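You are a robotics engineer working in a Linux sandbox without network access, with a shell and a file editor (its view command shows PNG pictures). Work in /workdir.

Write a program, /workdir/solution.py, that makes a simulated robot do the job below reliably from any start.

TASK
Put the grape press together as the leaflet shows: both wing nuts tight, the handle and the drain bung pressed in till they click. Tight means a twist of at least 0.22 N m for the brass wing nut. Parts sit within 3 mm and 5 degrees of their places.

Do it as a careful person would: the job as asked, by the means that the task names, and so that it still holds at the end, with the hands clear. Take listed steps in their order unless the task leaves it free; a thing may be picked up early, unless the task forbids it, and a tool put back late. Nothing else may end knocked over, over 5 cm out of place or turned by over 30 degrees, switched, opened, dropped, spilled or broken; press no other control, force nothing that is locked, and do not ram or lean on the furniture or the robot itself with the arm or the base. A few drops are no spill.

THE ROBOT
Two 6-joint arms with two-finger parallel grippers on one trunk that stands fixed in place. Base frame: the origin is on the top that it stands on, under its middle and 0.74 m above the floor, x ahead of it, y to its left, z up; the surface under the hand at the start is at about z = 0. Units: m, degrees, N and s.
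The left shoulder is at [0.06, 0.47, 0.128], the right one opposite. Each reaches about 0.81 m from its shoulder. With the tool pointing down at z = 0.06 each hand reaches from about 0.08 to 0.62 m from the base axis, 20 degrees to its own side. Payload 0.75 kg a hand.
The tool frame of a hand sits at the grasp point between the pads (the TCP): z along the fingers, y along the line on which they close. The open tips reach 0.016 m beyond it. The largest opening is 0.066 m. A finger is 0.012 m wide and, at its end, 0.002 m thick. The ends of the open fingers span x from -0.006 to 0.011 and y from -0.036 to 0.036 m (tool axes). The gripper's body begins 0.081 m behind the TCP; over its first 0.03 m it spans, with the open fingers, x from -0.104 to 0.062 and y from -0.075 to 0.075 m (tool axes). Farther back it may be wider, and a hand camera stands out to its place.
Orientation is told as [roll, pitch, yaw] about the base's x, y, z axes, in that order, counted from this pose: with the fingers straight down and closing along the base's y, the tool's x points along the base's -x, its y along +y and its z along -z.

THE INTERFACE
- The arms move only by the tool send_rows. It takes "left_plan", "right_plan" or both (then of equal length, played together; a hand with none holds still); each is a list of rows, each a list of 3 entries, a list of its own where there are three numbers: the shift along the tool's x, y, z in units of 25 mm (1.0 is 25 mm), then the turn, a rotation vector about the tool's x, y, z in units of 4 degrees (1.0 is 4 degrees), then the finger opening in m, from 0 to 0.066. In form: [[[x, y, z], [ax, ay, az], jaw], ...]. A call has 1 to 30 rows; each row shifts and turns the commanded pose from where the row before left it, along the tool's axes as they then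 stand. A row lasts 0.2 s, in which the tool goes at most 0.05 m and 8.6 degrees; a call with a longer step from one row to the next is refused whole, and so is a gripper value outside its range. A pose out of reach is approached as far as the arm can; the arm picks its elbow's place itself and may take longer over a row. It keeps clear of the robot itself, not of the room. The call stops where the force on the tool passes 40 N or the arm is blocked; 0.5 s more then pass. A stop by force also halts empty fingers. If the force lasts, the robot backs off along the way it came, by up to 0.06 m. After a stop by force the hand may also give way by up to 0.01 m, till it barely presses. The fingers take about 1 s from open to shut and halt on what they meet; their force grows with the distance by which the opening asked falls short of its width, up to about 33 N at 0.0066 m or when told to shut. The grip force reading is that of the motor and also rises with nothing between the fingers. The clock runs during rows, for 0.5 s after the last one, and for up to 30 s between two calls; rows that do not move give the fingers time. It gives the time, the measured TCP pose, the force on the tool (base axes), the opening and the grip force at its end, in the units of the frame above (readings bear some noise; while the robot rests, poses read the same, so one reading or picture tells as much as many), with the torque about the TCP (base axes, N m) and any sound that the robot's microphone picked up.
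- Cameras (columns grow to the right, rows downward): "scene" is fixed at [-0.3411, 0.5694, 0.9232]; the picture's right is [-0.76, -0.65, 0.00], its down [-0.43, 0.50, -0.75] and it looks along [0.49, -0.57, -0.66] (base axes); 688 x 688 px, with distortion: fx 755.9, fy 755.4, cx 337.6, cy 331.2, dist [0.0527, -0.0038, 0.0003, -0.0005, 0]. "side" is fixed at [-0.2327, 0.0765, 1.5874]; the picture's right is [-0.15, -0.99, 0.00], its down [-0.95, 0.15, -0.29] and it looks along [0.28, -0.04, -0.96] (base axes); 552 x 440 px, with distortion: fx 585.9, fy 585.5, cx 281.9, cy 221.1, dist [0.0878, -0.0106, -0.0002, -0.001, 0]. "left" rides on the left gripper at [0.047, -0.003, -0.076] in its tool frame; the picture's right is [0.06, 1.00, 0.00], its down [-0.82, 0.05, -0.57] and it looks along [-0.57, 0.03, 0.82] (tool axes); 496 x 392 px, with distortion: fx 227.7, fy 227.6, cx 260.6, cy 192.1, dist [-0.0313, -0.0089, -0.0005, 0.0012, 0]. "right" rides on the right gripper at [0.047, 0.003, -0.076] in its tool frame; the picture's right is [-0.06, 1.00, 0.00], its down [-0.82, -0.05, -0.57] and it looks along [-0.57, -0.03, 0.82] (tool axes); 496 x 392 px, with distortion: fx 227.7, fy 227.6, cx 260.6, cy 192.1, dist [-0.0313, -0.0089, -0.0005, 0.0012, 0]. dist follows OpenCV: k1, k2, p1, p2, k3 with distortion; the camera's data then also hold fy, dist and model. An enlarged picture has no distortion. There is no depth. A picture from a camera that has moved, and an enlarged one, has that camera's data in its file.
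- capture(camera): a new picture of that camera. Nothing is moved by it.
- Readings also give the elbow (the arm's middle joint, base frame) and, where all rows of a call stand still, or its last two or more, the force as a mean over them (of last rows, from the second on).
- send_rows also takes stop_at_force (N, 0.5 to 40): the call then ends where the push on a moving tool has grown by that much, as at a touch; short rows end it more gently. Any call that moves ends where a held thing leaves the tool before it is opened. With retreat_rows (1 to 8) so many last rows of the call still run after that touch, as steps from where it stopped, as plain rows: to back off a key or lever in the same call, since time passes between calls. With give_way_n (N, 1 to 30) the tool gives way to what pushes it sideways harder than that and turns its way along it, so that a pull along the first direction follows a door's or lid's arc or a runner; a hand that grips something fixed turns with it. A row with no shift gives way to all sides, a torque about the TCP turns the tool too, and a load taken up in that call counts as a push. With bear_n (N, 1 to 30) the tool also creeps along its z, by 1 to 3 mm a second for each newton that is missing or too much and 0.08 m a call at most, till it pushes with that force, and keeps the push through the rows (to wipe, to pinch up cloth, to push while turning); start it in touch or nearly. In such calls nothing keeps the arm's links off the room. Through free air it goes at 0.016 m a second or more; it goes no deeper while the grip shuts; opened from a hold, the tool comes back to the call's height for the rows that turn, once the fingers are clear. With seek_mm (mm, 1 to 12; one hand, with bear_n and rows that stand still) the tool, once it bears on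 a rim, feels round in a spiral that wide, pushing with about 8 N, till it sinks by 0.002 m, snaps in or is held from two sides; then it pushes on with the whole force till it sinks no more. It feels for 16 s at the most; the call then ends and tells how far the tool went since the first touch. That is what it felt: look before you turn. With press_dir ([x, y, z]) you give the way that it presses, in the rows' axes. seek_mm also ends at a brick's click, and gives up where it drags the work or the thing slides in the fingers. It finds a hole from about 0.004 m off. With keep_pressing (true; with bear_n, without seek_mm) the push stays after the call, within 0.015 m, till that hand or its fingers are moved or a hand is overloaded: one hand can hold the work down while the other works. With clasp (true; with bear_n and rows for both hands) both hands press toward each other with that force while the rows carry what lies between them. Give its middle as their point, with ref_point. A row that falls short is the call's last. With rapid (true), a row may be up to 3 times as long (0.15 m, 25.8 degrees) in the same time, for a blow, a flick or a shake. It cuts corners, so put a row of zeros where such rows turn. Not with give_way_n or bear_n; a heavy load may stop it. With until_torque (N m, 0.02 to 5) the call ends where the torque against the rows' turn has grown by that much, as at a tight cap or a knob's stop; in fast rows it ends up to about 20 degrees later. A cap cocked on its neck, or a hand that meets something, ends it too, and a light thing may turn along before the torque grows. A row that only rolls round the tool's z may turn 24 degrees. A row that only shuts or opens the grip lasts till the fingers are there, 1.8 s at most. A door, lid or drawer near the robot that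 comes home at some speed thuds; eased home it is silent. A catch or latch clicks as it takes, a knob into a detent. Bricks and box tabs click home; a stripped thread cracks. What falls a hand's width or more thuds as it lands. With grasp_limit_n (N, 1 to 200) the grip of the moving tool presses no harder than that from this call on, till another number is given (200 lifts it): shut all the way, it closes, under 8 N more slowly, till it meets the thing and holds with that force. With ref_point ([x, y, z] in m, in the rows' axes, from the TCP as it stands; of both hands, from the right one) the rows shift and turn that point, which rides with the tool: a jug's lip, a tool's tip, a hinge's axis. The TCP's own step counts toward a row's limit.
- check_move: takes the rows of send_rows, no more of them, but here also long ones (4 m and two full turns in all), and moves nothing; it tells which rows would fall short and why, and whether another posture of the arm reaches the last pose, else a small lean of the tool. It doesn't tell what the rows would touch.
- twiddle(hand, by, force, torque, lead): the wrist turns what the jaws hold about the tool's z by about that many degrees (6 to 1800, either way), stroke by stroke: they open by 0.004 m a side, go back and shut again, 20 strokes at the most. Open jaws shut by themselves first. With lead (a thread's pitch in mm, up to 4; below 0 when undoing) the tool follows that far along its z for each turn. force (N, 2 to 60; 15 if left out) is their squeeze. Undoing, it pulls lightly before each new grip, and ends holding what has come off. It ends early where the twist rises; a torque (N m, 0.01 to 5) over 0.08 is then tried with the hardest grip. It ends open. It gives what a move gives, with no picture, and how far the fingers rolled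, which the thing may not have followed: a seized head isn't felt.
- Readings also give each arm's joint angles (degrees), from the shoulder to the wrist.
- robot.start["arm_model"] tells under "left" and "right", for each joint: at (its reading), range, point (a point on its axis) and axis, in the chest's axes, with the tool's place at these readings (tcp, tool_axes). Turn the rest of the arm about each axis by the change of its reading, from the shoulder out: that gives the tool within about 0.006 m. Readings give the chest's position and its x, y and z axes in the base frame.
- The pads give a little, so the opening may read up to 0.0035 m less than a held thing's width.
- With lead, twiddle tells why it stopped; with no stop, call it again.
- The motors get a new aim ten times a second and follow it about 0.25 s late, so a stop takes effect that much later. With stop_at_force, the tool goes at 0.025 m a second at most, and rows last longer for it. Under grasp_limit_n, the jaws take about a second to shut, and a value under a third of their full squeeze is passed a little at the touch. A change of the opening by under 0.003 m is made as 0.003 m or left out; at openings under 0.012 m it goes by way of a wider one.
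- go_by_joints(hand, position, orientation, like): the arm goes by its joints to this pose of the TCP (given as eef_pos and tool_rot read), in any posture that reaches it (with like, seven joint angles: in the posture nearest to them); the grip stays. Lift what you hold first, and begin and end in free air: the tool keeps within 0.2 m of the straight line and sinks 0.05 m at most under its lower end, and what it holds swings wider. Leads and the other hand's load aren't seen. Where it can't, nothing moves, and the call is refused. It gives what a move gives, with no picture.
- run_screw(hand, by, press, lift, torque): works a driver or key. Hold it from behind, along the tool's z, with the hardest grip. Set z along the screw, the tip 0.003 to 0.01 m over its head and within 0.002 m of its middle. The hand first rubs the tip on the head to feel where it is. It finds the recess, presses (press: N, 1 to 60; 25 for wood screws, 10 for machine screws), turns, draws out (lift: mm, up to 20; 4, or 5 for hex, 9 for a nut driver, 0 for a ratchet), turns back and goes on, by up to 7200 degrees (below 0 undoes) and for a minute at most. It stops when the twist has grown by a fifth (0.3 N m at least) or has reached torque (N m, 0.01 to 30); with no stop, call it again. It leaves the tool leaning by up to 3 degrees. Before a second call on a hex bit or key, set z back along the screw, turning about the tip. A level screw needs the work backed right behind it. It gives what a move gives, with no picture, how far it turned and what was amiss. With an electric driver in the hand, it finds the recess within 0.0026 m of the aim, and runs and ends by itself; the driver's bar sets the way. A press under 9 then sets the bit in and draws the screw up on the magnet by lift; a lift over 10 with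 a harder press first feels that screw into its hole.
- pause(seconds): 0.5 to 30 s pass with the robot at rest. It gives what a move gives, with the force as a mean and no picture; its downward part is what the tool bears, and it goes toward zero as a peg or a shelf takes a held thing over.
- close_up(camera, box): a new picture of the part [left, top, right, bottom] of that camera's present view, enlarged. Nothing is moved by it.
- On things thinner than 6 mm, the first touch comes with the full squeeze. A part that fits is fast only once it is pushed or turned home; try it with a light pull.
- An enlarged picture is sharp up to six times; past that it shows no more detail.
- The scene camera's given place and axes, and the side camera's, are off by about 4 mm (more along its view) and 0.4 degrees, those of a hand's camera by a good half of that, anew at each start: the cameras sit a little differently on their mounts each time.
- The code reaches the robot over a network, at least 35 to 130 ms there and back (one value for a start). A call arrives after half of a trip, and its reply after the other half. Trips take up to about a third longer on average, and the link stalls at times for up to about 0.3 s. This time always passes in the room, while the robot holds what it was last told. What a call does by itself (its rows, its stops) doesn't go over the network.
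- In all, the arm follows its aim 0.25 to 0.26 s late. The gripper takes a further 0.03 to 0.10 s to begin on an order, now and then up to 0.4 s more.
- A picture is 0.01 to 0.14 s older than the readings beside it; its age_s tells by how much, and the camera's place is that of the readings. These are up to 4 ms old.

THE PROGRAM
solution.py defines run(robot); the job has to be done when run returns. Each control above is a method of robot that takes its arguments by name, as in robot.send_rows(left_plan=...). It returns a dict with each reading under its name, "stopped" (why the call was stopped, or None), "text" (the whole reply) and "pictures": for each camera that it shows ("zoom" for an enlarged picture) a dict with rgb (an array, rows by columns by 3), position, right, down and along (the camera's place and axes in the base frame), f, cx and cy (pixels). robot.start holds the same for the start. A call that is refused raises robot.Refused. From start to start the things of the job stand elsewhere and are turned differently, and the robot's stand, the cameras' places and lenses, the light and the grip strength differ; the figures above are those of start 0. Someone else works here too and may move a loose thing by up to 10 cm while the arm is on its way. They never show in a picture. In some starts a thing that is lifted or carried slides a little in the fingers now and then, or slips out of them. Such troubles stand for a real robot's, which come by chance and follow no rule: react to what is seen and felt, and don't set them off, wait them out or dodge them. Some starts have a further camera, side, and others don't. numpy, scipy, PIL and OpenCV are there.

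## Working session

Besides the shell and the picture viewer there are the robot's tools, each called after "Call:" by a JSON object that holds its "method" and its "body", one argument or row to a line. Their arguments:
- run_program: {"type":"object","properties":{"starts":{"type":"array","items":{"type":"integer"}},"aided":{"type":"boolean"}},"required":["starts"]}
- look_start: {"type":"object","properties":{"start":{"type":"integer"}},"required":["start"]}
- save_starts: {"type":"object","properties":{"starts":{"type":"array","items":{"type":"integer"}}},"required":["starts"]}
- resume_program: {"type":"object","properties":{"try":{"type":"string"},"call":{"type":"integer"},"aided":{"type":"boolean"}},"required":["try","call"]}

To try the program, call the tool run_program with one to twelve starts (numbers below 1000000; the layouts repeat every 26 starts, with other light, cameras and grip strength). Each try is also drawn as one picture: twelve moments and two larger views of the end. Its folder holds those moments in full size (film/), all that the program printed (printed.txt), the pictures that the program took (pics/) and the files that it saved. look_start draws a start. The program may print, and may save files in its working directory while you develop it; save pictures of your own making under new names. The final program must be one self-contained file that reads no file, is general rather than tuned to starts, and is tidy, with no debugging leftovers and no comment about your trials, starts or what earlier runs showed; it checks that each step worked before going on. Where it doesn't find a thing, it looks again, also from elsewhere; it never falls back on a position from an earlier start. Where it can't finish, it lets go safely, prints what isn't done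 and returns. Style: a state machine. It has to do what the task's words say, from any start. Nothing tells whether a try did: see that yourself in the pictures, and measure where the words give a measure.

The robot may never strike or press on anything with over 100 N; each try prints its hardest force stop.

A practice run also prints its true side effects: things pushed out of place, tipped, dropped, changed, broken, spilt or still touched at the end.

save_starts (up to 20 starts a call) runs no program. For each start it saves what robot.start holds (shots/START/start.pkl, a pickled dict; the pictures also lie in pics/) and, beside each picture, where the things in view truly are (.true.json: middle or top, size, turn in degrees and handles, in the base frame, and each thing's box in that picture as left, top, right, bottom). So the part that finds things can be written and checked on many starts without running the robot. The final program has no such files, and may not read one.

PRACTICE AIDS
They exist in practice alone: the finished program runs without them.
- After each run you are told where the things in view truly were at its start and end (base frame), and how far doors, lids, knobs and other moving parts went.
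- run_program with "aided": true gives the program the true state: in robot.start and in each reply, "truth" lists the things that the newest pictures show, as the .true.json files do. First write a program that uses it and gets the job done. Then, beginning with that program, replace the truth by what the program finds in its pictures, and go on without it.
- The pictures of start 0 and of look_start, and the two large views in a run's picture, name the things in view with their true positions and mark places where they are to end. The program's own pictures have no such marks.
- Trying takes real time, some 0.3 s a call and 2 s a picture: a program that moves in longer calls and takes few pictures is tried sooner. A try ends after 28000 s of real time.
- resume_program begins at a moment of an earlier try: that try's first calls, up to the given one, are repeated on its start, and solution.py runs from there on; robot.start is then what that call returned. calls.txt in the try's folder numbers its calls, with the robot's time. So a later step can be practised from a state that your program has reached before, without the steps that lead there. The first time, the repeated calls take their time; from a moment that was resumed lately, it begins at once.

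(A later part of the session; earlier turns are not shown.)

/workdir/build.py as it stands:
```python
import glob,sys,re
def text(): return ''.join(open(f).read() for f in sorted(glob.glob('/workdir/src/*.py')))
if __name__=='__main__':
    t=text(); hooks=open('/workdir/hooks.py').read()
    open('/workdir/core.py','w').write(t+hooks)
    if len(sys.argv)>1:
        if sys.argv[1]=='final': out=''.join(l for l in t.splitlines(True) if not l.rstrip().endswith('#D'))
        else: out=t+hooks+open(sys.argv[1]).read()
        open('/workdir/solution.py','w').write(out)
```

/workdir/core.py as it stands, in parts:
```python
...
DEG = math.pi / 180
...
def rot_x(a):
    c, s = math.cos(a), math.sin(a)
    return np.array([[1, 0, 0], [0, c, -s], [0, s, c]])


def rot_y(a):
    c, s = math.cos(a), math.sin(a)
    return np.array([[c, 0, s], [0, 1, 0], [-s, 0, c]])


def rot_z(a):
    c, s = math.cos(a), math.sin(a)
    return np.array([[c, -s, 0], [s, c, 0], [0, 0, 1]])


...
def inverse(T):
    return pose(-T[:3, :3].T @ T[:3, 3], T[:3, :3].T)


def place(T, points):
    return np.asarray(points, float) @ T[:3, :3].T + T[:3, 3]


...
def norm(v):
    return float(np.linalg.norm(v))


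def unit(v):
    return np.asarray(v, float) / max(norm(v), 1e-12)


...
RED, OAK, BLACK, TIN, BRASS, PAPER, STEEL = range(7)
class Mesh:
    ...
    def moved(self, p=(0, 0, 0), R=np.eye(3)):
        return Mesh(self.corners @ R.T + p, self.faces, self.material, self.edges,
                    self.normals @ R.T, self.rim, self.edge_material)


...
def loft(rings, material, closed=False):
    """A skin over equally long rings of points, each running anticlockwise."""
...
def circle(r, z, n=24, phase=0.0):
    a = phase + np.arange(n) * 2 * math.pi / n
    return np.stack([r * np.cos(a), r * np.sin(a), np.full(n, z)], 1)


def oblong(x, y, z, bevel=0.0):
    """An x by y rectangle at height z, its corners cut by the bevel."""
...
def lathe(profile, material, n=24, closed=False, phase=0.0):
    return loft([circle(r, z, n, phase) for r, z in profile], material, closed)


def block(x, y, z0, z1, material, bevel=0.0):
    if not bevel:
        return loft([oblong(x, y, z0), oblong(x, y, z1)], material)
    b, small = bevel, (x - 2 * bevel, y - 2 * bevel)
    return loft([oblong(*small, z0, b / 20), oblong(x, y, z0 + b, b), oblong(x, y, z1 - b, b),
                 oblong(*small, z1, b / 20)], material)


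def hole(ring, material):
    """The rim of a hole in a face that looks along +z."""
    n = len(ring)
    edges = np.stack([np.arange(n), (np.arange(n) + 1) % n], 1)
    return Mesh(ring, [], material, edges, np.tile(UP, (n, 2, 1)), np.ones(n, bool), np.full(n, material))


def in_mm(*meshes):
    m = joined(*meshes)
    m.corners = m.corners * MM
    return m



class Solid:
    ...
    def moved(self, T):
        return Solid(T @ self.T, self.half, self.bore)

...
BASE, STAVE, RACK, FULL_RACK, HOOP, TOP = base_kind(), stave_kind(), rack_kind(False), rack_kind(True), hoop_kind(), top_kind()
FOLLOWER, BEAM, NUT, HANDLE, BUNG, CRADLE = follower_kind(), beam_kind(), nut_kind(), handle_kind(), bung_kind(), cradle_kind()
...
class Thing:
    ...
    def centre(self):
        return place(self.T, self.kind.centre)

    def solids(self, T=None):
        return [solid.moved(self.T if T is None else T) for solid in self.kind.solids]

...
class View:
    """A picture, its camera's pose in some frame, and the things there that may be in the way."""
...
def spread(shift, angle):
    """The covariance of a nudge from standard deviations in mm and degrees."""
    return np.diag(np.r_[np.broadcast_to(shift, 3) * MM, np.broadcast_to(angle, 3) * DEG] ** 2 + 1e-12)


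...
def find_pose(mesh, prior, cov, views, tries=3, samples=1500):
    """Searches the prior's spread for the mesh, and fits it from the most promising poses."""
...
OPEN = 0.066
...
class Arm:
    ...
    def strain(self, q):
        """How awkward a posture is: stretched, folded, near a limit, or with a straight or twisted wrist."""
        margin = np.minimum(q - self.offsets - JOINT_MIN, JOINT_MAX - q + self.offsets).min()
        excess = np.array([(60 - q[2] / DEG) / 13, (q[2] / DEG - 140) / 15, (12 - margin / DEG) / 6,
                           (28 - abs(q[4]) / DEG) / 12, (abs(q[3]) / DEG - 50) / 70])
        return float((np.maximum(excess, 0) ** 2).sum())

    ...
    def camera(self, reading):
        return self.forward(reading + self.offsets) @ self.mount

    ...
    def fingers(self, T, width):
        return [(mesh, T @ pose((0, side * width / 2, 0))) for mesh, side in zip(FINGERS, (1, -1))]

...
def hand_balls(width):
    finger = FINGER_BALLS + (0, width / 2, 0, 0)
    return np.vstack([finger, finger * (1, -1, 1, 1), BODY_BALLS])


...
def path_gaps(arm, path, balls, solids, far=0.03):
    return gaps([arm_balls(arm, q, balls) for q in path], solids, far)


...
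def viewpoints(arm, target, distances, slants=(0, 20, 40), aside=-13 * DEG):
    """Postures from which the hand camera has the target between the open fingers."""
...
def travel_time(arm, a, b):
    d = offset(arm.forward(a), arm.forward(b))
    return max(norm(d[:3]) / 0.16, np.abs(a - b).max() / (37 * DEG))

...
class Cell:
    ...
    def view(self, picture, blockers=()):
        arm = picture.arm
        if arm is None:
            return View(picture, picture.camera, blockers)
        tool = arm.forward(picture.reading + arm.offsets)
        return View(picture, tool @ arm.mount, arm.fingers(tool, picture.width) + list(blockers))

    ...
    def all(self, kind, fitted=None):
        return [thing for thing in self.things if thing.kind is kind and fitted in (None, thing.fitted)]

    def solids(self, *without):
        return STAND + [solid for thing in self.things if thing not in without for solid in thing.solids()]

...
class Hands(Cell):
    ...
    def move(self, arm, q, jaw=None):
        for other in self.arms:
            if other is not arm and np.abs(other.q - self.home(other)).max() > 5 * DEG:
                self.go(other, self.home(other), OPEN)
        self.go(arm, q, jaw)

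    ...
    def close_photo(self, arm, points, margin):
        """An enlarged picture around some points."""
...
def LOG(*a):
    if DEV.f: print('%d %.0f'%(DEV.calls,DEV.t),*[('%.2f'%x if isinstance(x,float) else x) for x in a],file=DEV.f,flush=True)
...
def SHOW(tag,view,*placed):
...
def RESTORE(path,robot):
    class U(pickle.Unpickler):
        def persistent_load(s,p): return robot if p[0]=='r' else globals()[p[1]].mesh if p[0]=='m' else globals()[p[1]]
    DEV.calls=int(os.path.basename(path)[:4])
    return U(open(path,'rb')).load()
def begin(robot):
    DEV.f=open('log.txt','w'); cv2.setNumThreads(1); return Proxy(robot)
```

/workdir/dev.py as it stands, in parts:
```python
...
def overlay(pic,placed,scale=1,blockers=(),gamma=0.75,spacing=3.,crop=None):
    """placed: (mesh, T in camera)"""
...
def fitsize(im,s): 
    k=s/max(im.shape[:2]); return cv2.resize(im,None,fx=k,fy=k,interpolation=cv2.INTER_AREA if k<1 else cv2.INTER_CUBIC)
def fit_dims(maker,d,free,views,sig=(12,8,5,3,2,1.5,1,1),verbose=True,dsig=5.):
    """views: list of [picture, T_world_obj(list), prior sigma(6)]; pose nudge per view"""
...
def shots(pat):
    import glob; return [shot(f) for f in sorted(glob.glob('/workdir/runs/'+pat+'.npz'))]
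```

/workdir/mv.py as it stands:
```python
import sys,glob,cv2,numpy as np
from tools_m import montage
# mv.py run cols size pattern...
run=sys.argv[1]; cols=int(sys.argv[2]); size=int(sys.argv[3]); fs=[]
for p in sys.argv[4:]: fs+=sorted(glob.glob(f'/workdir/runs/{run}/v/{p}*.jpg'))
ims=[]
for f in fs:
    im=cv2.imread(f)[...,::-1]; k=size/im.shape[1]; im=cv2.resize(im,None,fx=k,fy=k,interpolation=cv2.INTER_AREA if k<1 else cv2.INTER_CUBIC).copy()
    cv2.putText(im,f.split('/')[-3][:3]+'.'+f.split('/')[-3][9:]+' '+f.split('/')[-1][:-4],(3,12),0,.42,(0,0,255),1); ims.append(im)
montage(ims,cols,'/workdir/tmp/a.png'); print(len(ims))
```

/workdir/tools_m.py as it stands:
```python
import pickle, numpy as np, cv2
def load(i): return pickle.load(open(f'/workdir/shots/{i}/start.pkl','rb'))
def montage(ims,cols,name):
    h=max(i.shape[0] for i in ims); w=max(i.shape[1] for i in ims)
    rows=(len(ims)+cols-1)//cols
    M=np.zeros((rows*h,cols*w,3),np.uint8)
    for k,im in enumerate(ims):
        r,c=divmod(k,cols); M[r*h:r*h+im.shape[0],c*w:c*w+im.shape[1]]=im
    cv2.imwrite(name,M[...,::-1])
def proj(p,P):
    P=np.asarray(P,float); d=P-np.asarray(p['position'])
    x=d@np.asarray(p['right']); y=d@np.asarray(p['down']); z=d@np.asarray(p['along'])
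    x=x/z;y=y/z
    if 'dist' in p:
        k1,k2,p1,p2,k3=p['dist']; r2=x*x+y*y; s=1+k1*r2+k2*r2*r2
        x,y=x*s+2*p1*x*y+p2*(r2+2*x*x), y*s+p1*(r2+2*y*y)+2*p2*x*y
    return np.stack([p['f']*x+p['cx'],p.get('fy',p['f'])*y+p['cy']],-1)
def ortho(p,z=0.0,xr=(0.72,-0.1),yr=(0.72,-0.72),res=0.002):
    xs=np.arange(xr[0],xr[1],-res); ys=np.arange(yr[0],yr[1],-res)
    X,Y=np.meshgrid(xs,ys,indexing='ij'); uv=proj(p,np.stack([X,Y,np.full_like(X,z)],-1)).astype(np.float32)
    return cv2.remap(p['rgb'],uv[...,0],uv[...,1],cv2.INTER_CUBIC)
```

```bash
cd /workdir && python3 -c "
import json,glob
f=glob.glob('shots/4/pics/*scene*.true.json')+glob.glob('shots/4/*scene*.true.json')
d=json.load(open(f[0])); 
d=d if isinstance(d,list) else d.get('things',d)
for t in d[:1]+d[-4:]: print(t)
"; ./py mv.py 014_start4 3 496 0175 0184 0202 0238 0211 0170
```

```text
{'name': 'oak stave', 'centre': [0.191, 0.203, 0.066], 'size': [0.012, 0.023, 0.115], 'yaw': -94.0, 'tilt': 0, 'foot_top_z': [0.008, 0.123], 'box': [162, 280, 183, 329]}
{'name': 'black eared hoop', 'centre': [0.411, 0.115, 0.008], 'size': [0.216, 0.139, 0.016], 'yaw': -82.0, 'tilt': 0, 'foot_top_z': [0.0, 0.016], 'box': [249, 274, 345, 321]}
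{'name': 'tinned top hoop', 'centre': [0.398, -0.189, 0.01], 'size': [0.139, 0.139, 0.019], 'yaw': -97.0, 'tilt': 0, 'foot_top_z': [0.0, 0.019], 'box': [376, 340, 440, 404]}
{'name': 'press follower', 'centre': [0.315, -0.401, 0.042], 'size': [0.101, 0.101, 0.084], 'yaw': -87.0, 'tilt': 0, 'foot_top_z': [0.0, 0.084], 'box': [487, 424, 533, 494]}
{'name': 'red press beam', 'centre': [0.39, 0.488, 0.044], 'size': [0.22, 0.034, 0.087], 'yaw': -154.0, 'tilt': 0, 'foot_top_z': [0.0, 0.087], 'box': [135, 191, 192, 250]}
6
```

View /workdir/tmp/a.png

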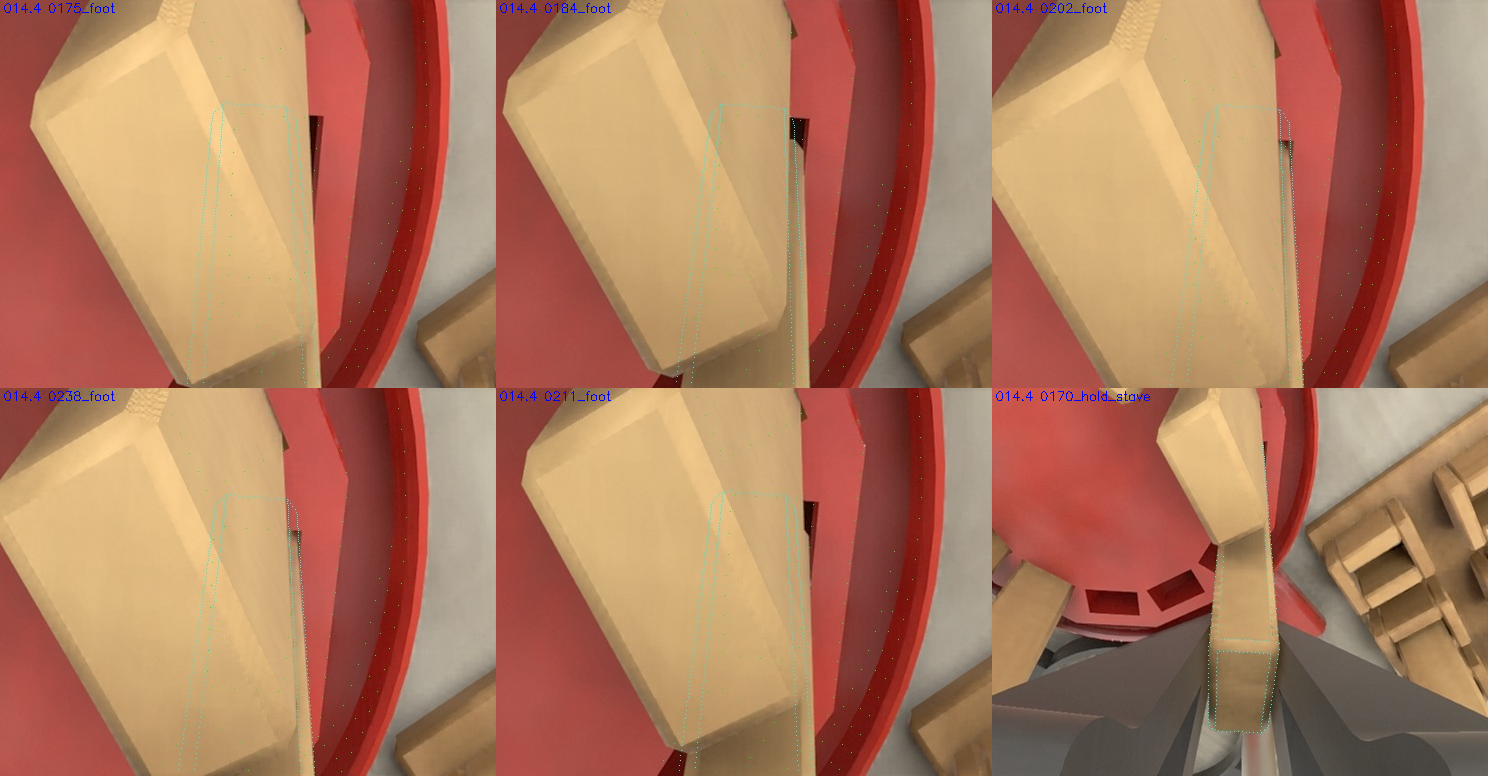

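```bash
cd /workdir
cat > x_3.py <<'E'

def run(robot):
    robot=begin(robot); c=RESTORE('/workdir/runs/013_start4/s/0067_found.pkl',robot)
    for a in c.arms: a.push=None
    LOG([(t.kind.name,t.centre.round(3).tolist()) for t in c.things if t.kind is not STAVE])
    for kinds,arm in (((HANDLE,BEAM,HOOP,CRADLE),c.arms[0]),((NUT,BUNG,FOLLOWER,TOP),c.arms[1])):
      for kind in kinds:
        th=c.all(kind)[-1]; used=[]
        d=0.16+kind.radius
        opts=viewpoints(arm,th.centre,(d,d+.04),slants=(0,35,60,72),aside=-13*DEG)
        gap=path_gaps(arm,opts,hand_balls(OPEN),c.solids(),0.03)
        opts=[q for q,g in zip(opts,gap) if g>0.02 and arm.strain(q)<3]
        for n in range(4 if kind.radius<.07 else 3):
            def ray(q): return unit(th.centre-arm.camera(q-arm.offsets)[:3,3])
            def val(q): return (min([norm(ray(q)-u) for u in used]) if used else -ray(q)[2])-0.03*travel_time(arm,arm.q,q)
            for q in sorted(opts,key=val,reverse=True)[:5]:
                try: c.move(arm,q)
                except Setback: continue
                used.append(ray(q))
                pic=c.close_photo(arm,place(th.T,kind.balls[:,:3]),.012); SHOW(kind.name,c.view(pic),(kind.mesh,th.T)); break
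E
python3 build.py x_3.py
```

```text
(no output)
```

Call:
{"method": "resume_program", "body": {
  "try": "013_start4",
  "call": 67
}}

```text
start 4: the program ran to its end; ended at 301 s after 61 calls; force stops 0; side effects: none; picture: runs/015_start4/film.png
truly, at the start (base frame, m): oak stave middle [0.191, 0.203, 0.066], turned -94.0 degrees; oak stave middle [0.243, 0.199, 0.066], turned -94.0 degrees; oak stave middle [0.187, 0.157, 0.066], turned -94.0 degrees; oak stave middle [0.239, 0.153, 0.066], turned -94.0 degrees; oak stave middle [0.184, 0.111, 0.066], turned -94.0 degrees; oak stave middle [0.236, 0.107, 0.066], turned -94.0 degrees; oak stave middle [0.206, -0.203, 0.066], turned -92.0 degrees; oak stave middle [0.258, -0.205, 0.066], turned -92.0 degrees; oak stave middle [0.205, -0.249, 0.066], turned -92.0 degrees; oak stave middle [0.257, -0.251, 0.066], turned -92.0 degrees; oak stave middle [0.203, -0.295, 0.066], turned -92.0 degrees; oak stave middle [0.255, -0.297, 0.066], turned -92.0 degrees; black eared hoop middle [0.411, 0.115, 0.008], turned -82.0 degrees; tinned top hoop middle [0.398, -0.189, 0.01], turned -97.0 degrees; press follower middle [0.315, -0.401, 0.042], turned -87.0 degrees; red press beam middle [0.39, 0.488, 0.044], turned -154.0 degrees
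truly, at the end (base frame, m): oak stave middle [0.191, 0.203, 0.066], turned -94.0 degrees; oak stave middle [0.243, 0.199, 0.066], turned -94.0 degrees; oak stave middle [0.187, 0.157, 0.066], turned -94.0 degrees; oak stave middle [0.239, 0.153, 0.066], turned -94.0 degrees; oak stave middle [0.184, 0.111, 0.066], turned -94.0 degrees; oak stave middle [0.236, 0.107, 0.066], turned -94.0 degrees; oak stave middle [0.206, -0.203, 0.066], turned -92.0 degrees; oak stave middle [0.258, -0.205, 0.066], turned -92.0 degrees; oak stave middle [0.205, -0.249, 0.066], turned -92.0 degrees; oak stave middle [0.257, -0.251, 0.066], turned -92.0 degrees; oak stave middle [0.203, -0.295, 0.066], turned -92.0 degrees; oak stave middle [0.255, -0.297, 0.066], turned -92.0 degrees; black eared hoop middle [0.411, 0.115, 0.008], turned -82.0 degrees; tinned top hoop middle [0.398, -0.189, 0.01], turned -97.0 degrees; press follower middle [0.315, -0.401, 0.042], turned -87.0 degrees; red press beam middle [0.39, 0.488, 0.044], turned -154.0 degrees
```

```bash
cd /workdir && ./py mv.py 015_start4 4 496 '*handle' '*wing' '*bung'
```

```text
12
```

View /workdir/tmp/a.png

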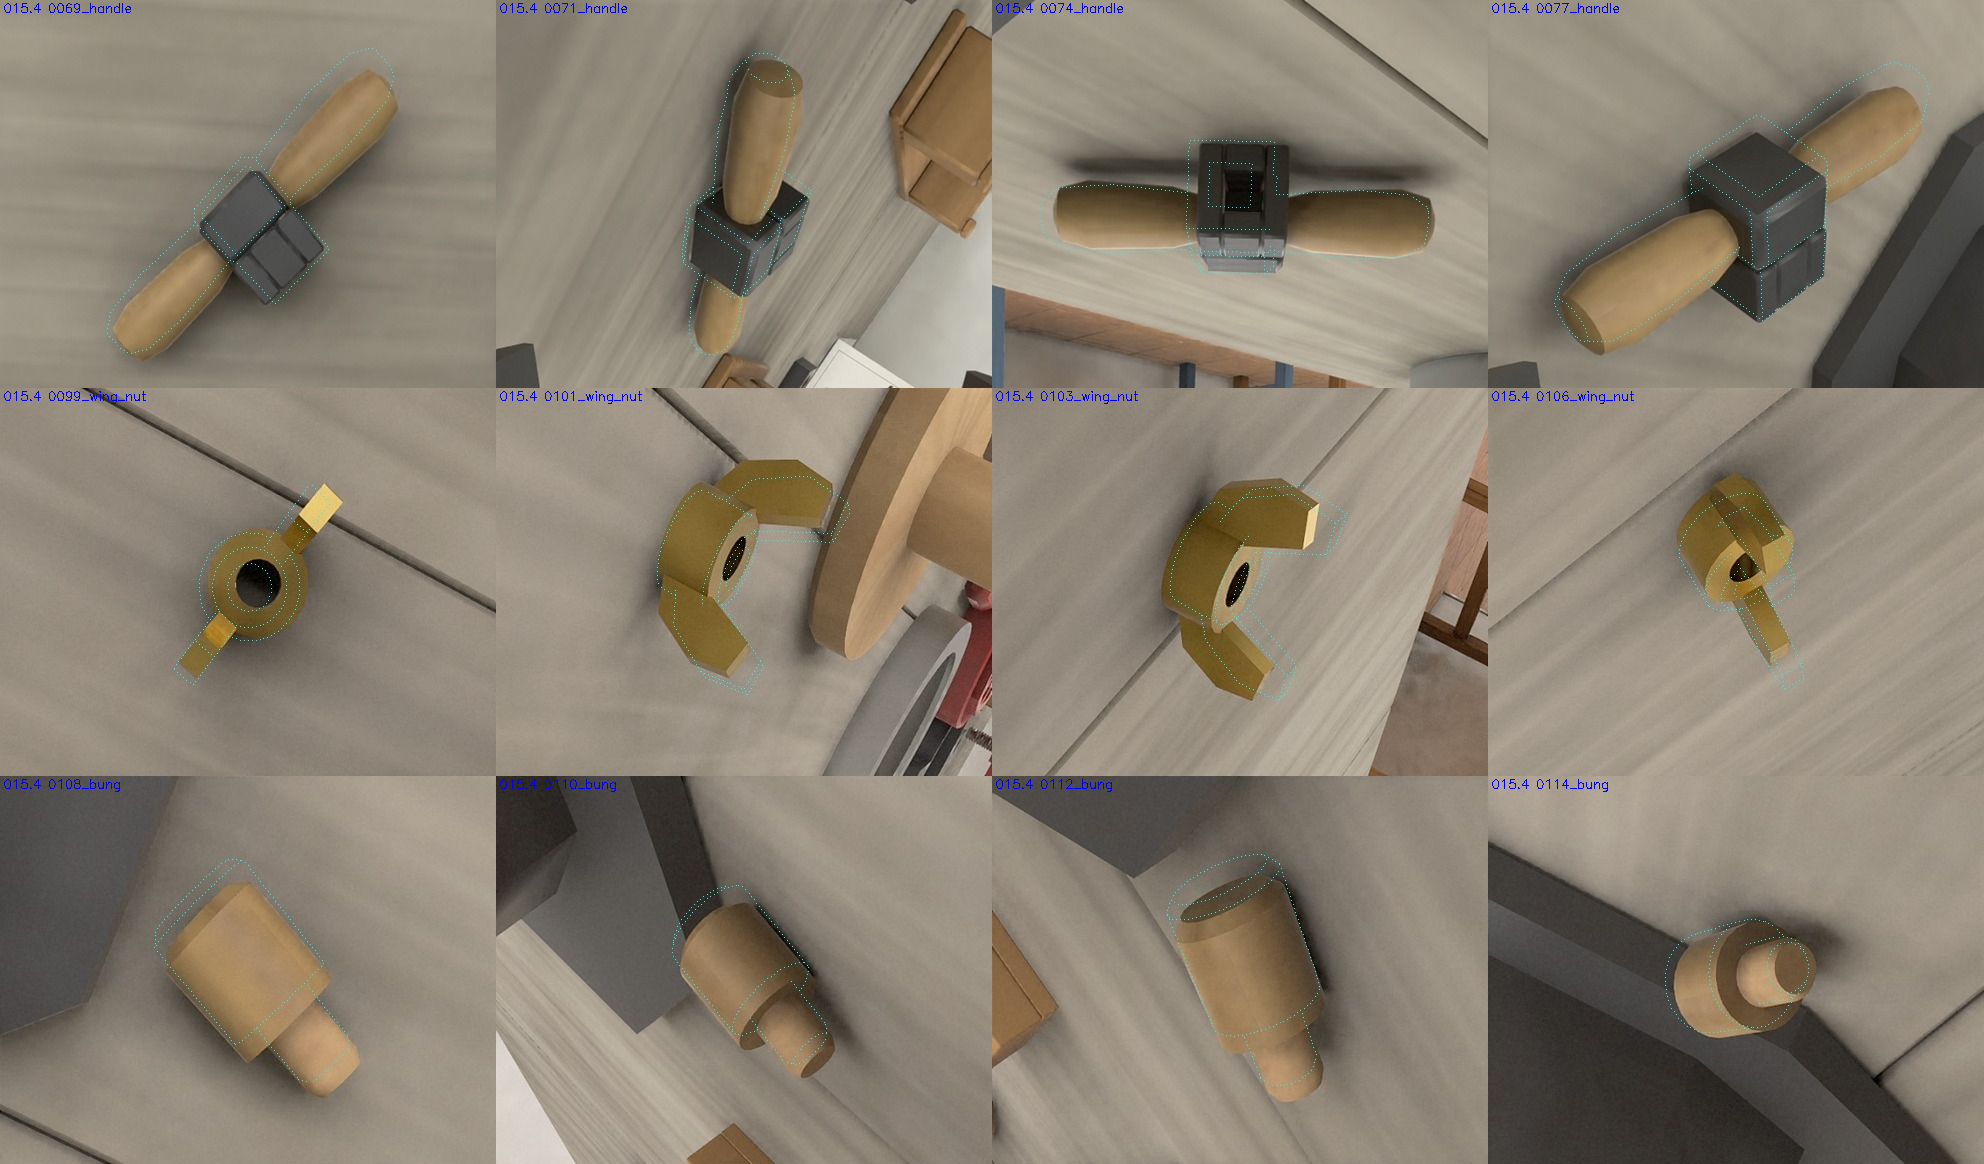

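```bash
cd /workdir && ./py mv.py 015_start4 5 400 '*beam' '*eared' '*top' '*follower' '*cradle'; cat tmp/s2.py | head -30
```

```text
16
from dev import *
def st(d):
    b=d['b']; x,y,L=d['x'],d['y'],d['L']
    return in_mm(loft([oblong(x-2*d['c'],y-2*d['c'],0,.05),oblong(x,y,d['ch'],b),oblong(x,y,L-d['t'],b),oblong(x-2*d['t'],y-2*d['t'],L,.05)],OAK))
S=shots('013_start4/v/*hold_stave')
d=dict(x=12,y=23,L=115,b=1.5,c=1.5,ch=1.5,t=1.5)
views=[[p,T[0],[.002]*3+[.02]*3] for p,T in S]
d,Ts=fit_dims(st,d,['y','L','b','c','ch','t'],views,sig=(3,2,1.5,1,1,.8,.8))
for (p,T0),T in zip(S,Ts): print(f6(offset(inverse(p.tool)@T0[0],inverse(p.tool)@T)),end=' ')
ims=[]
for k in (1,3,9):
    p=S[k][0]; im=overlay(p,[(st(d),inverse(p.camera)@Ts[k])],scale=3,spacing=14,crop=30); ims.append(im)
montage(ims,3,'tmp/a.png')
```

View /workdir/tmp/a.png

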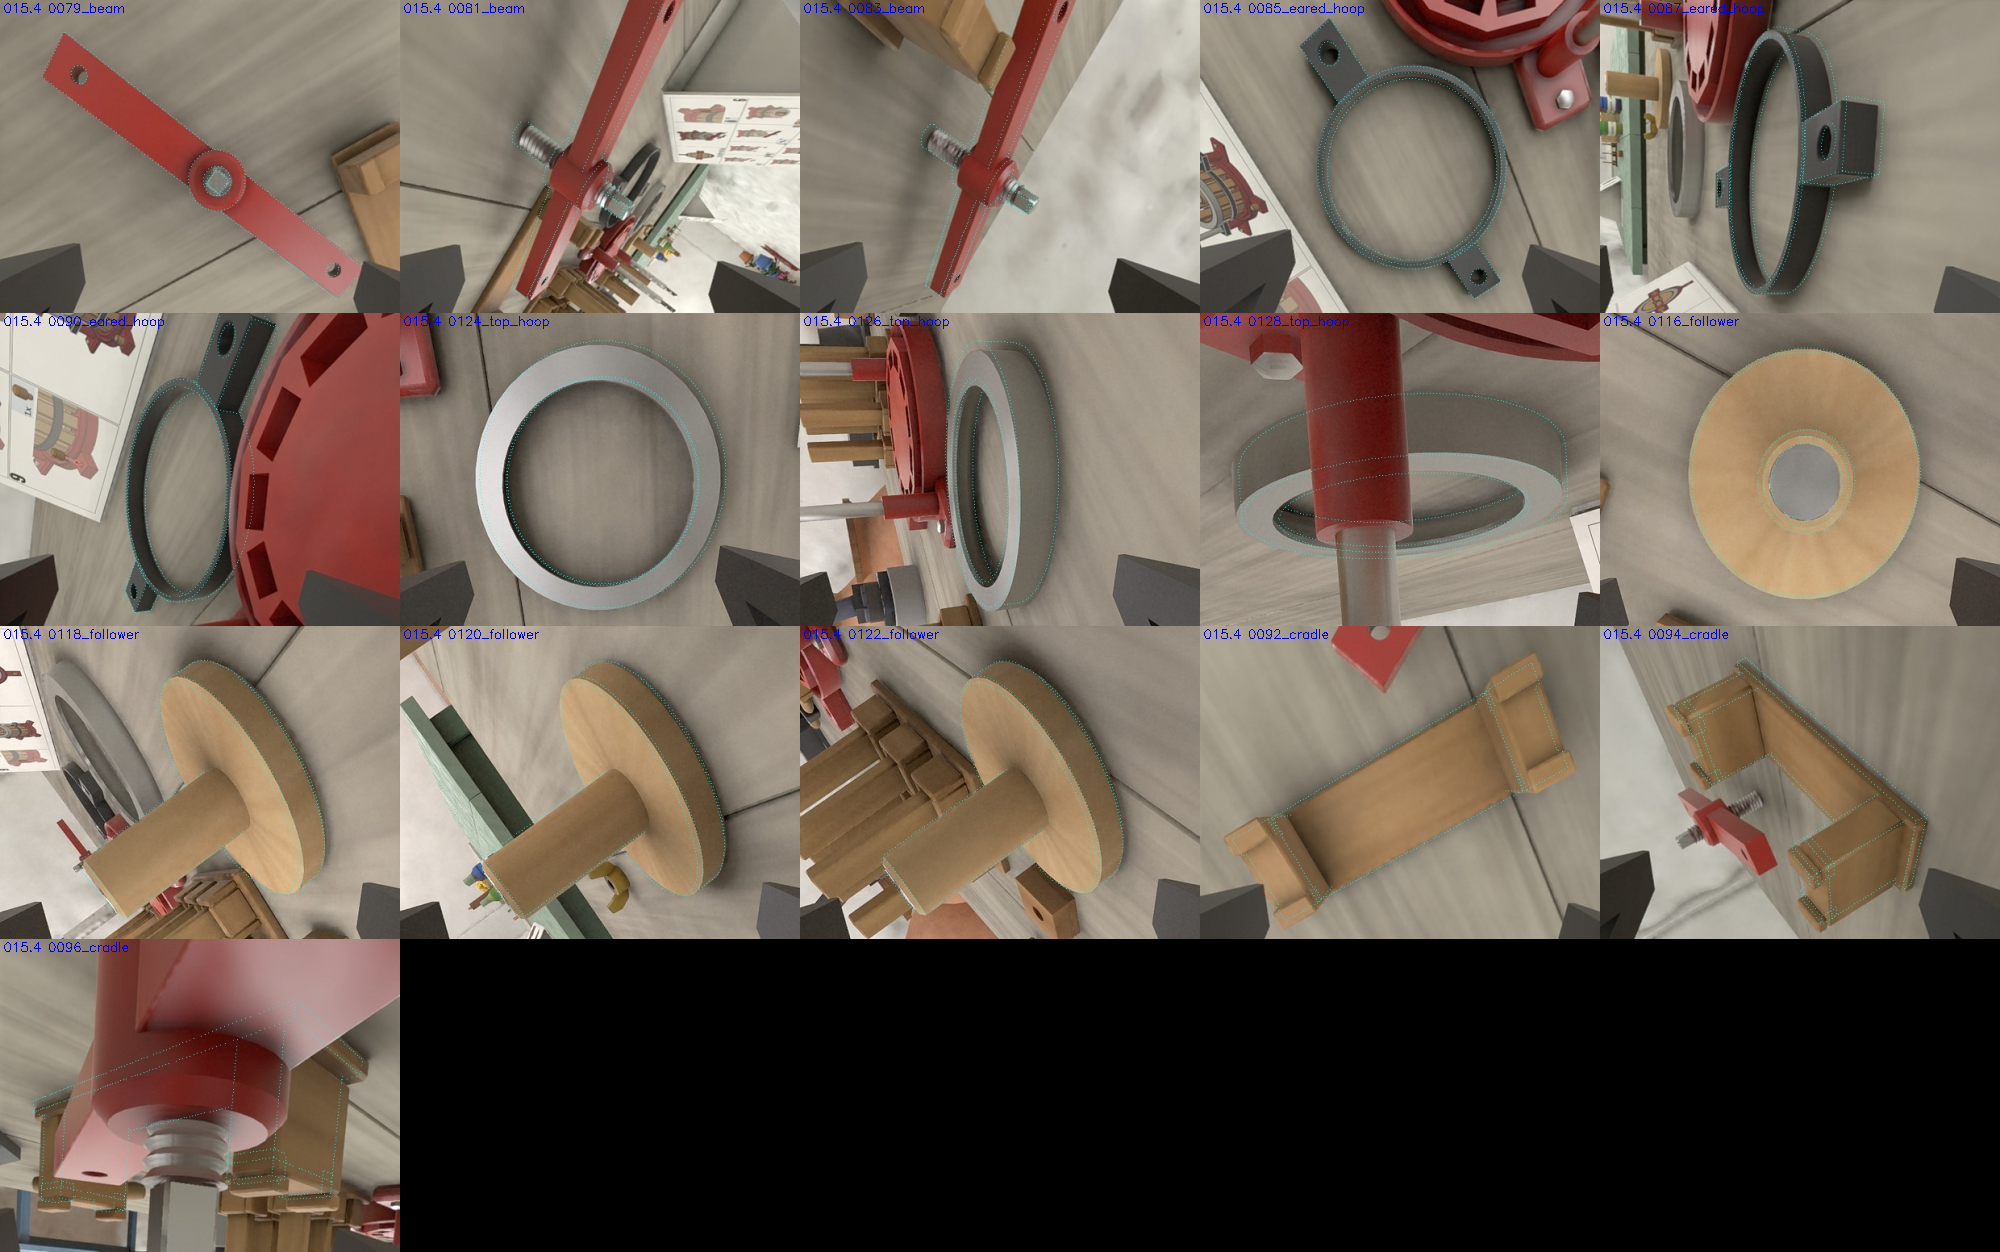

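```bash
cd /workdir && cat > tmp/s3.py <<'E'
from dev import *
def handle(d):
    g=lathe([(d['r0'],8),(d['r1'],d['z1']),(d['r2'],d['z2']),(d['r3'],d['z3']),(d['r4'],d['z4'])],OAK,16)
    P=[block(d['w'],d['w2'],d['n'],d['H'],BLACK,1.0),block(d['s'],d['s'],0,d['n']+.5,BLACK),hole(oblong(d['h'],d['h'],0),BLACK).moved(R=rot_x(math.pi))]
    return in_mm(*P,*[g.moved((0,0,d['zc']),rot_y(s*90*DEG)) for s in (1,-1)])
def nut(d):
    wing=[(d['x0'],d['z0']),(d['x1'],d['z1']),(d['x2'],d['z2']),(d['x3'],d['z3']),(d['x4'],d['z4']),(d['x5'],d['z5'])]
    P=[lathe([(d['r0'],0),(d['r1'],d['H'])],BRASS),hole(circle(d['h'],d['H'],12),BRASS)]
    for R in (np.eye(3),rot_z(math.pi)):
        P.append(loft([np.array([(x,y,z) for x,z in wing]) for y in (d['t'],-d['t'])],BRASS).moved(R=R))
    return in_mm(*P)
def bung(d): return in_mm(lathe([(d['R'],d['p']),(d['R'],d['z1']),(d['R1'],d['H'])],OAK),lathe([(d['r0'],0),(d['r'],d['z0']),(d['r'],d['p']+2)],OAK,16))
def fol(d): return in_mm(lathe([(d['R'],0),(d['R'],d['t'])],OAK,48),lathe([(d['r'],5),(d['r'],d['H'])],OAK),lathe([(d['c'],80),(d['c'],d['H2'])],STEEL))
def beam(d): return in_mm(block(220,d['w'],d['z0'],d['z1'],RED),lathe([(d['R'],d['b0']),(d['R'],d['b1']),(d['R1'],d['b2'])],RED),lathe([(d['r'],0),(d['r'],d['sp'])],STEEL,16),block(d['q'],d['q'],60,d['H'],STEEL),*[hole(circle(d['h'],d['z1'],16)+(s*d['P'],0,0),RED) for s in (1,-1)])
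def hoop(d): return in_mm(lathe([(d['R'],0),(d['R'],d['H']),(d['r'],d['H']),(d['r'],0)],BLACK,48,closed=True),*[block(40,d['w'],0,d['E'],BLACK).moved((s*d['c'],0,0)) for s in (1,-1)],*[hole(circle(d['h'],d['E'],16)+(s*d['P'],0,0),BLACK) for s in (1,-1)])
jobs=[('handle',handle,dict(r0=5.5,r1=8.3,z1=24,r2=9,z2=38,r3=8.7,z3=49,r4=6.5,z4=54,w=24,w2=24,n=15,H=33,s=24,h=11,zc=24),None),
('wing_nut',nut,dict(x0=8,z0=1.5,x1=16,z1=5,x2=20,z2=13,x3=19,z3=21,x4=13,z4=22,x5=7,z5=11,r0=9.5,r1=8,H=11,h=4,t=2.2),None),
('bung',bung,dict(R=9,p=12,z1=28.5,R1=7.3,H=32,r0=3.5,r=5,z0=3),None),
('follower',fol,dict(R=50.5,t=12,r=14,H=82,c=10,H2=84),None),
('beam',beam,dict(w=26,z0=38.5,z1=54,R=17,b0=33,b1=59,R1=14.5,b2=62,r=8,sp=72,q=10.4,H=87,h=4.5,P=94),None),
('eared_hoop',hoop,dict(R=69.5,r=66,H=16,E=16,w=26,c=88,h=6.8,P=94),None)]
ims=[]
for name,mk,d,_ in jobs:
    S=shots('015_start4/v/*'+name)
    views=[]
    for p,T in S:
        f=find_pose(mk(d),T[0],spread((2.5,2.5,1.5),(.7,.7,3)),[View(p,p.camera)]); views.append([p,f.T,[.002]*3+[.01,.01,.04]])
    print(name,end=' '); d,Ts=fit_dims(mk,d,list(d),views,sig=(8,6,4,3,2,1.5,1,1,.8,.8),dsig=2.)
    print('   z',[round(T[2,3]*1e3,1) for T in Ts],[round(T[2,2],3) for T in Ts])
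    if name in('handle','wing_nut','bung'): ims+=[fitsize(overlay(p,[(mk(d),inverse(p.camera)@T)],scale=2,spacing=6,crop=20),400) for (p,_),T in zip(S,Ts)]
montage(ims,4,'tmp/a.png')
E
./py tmp/s3.py
```

```text
handle r0=5.0(0.2), r1=8.0(0.1), z1=21.1(0.6), r2=8.6(0.1), z2=38.0(2.0), r3=8.9(0.1), z3=45.5(0.4), r4=6.9(0.1), z4=53.7(0.2), w=22.8(0.1), w2=23.8(0.1), n=15.3(0.1), H=29.9(0.2), s=23.9(0.1), h=10.4(0.2), zc=20.2(0.1)  inl 0.67
   z [np.float64(5.8), np.float64(11.2), np.float64(10.0), np.float64(10.1)] [np.float64(-0.036), np.float64(0.006), np.float64(-0.015), np.float64(0.016)]
wing_nut x0=8.9(0.2), z0=1.2(0.2), x1=15.9(0.1), z1=4.1(0.1), x2=20.3(0.1), z2=13.0(0.2), x3=19.4(0.1), z3=21.1(0.1), x4=12.9(0.1), z4=22.1(0.1), x5=8.5(0.1), z5=10.9(0.4), r0=9.2(0.1), r1=9.4(0.1), H=11.0(0.1), h=4.2(0.0), t=2.2(0.0)  inl 0.76
   z [np.float64(0.8), np.float64(-0.7), np.float64(-0.9), np.float64(-1.3)] [np.float64(1.0), np.float64(1.0), np.float64(1.0), np.float64(1.0)]
bung R=9.0(0.0), p=11.9(0.1), z1=29.9(0.2), R1=7.0(0.1), H=32.0(0.2), r0=4.0(0.1), r=5.0(0.0), z0=2.2(0.2)  inl 0.80
   z [np.float64(10.4), np.float64(9.9), np.float64(9.5), np.float64(10.1)] [np.float64(-0.01), np.float64(0.008), np.float64(0.009), np.float64(0.01)]
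follower R=50.6(0.2), t=11.1(0.1), r=15.0(0.1), H=80.6(0.4), c=10.9(0.1), H2=80.9(0.4)  inl 0.81
   z [np.float64(2.0), np.float64(1.7), np.float64(2.6), np.float64(2.1)] [np.float64(1.0), np.float64(1.0), np.float64(1.0), np.float64(1.0)]
beam w=25.8(0.1), z0=39.6(0.3), z1=55.2(0.3), R=17.0(0.2), b0=35.1(0.4), b1=59.6(1.9), R1=17.1(0.1), b2=61.2(0.4), r=5.4(0.1), sp=71.6(0.5), q=9.8(0.2), H=86.5(0.4), h=4.4(0.2), P=94.7(0.3)  inl 0.77
   z [np.float64(0.3), np.float64(1.5), np.float64(0.7)] [np.float64(1.0), np.float64(1.0), np.float64(1.0)]
eared_hoop R=69.7(0.2), r=69.6(0.2), H=15.7(0.1), E=15.7(0.1), w=25.9(0.1), c=88.5(0.3), h=6.7(0.1), P=94.6(0.3)  inl 0.71
   z [np.float64(-0.1), np.float64(1.2), np.float64(-0.1)] [np.float64(1.0), np.float64(1.0), np.float64(1.0)]
```

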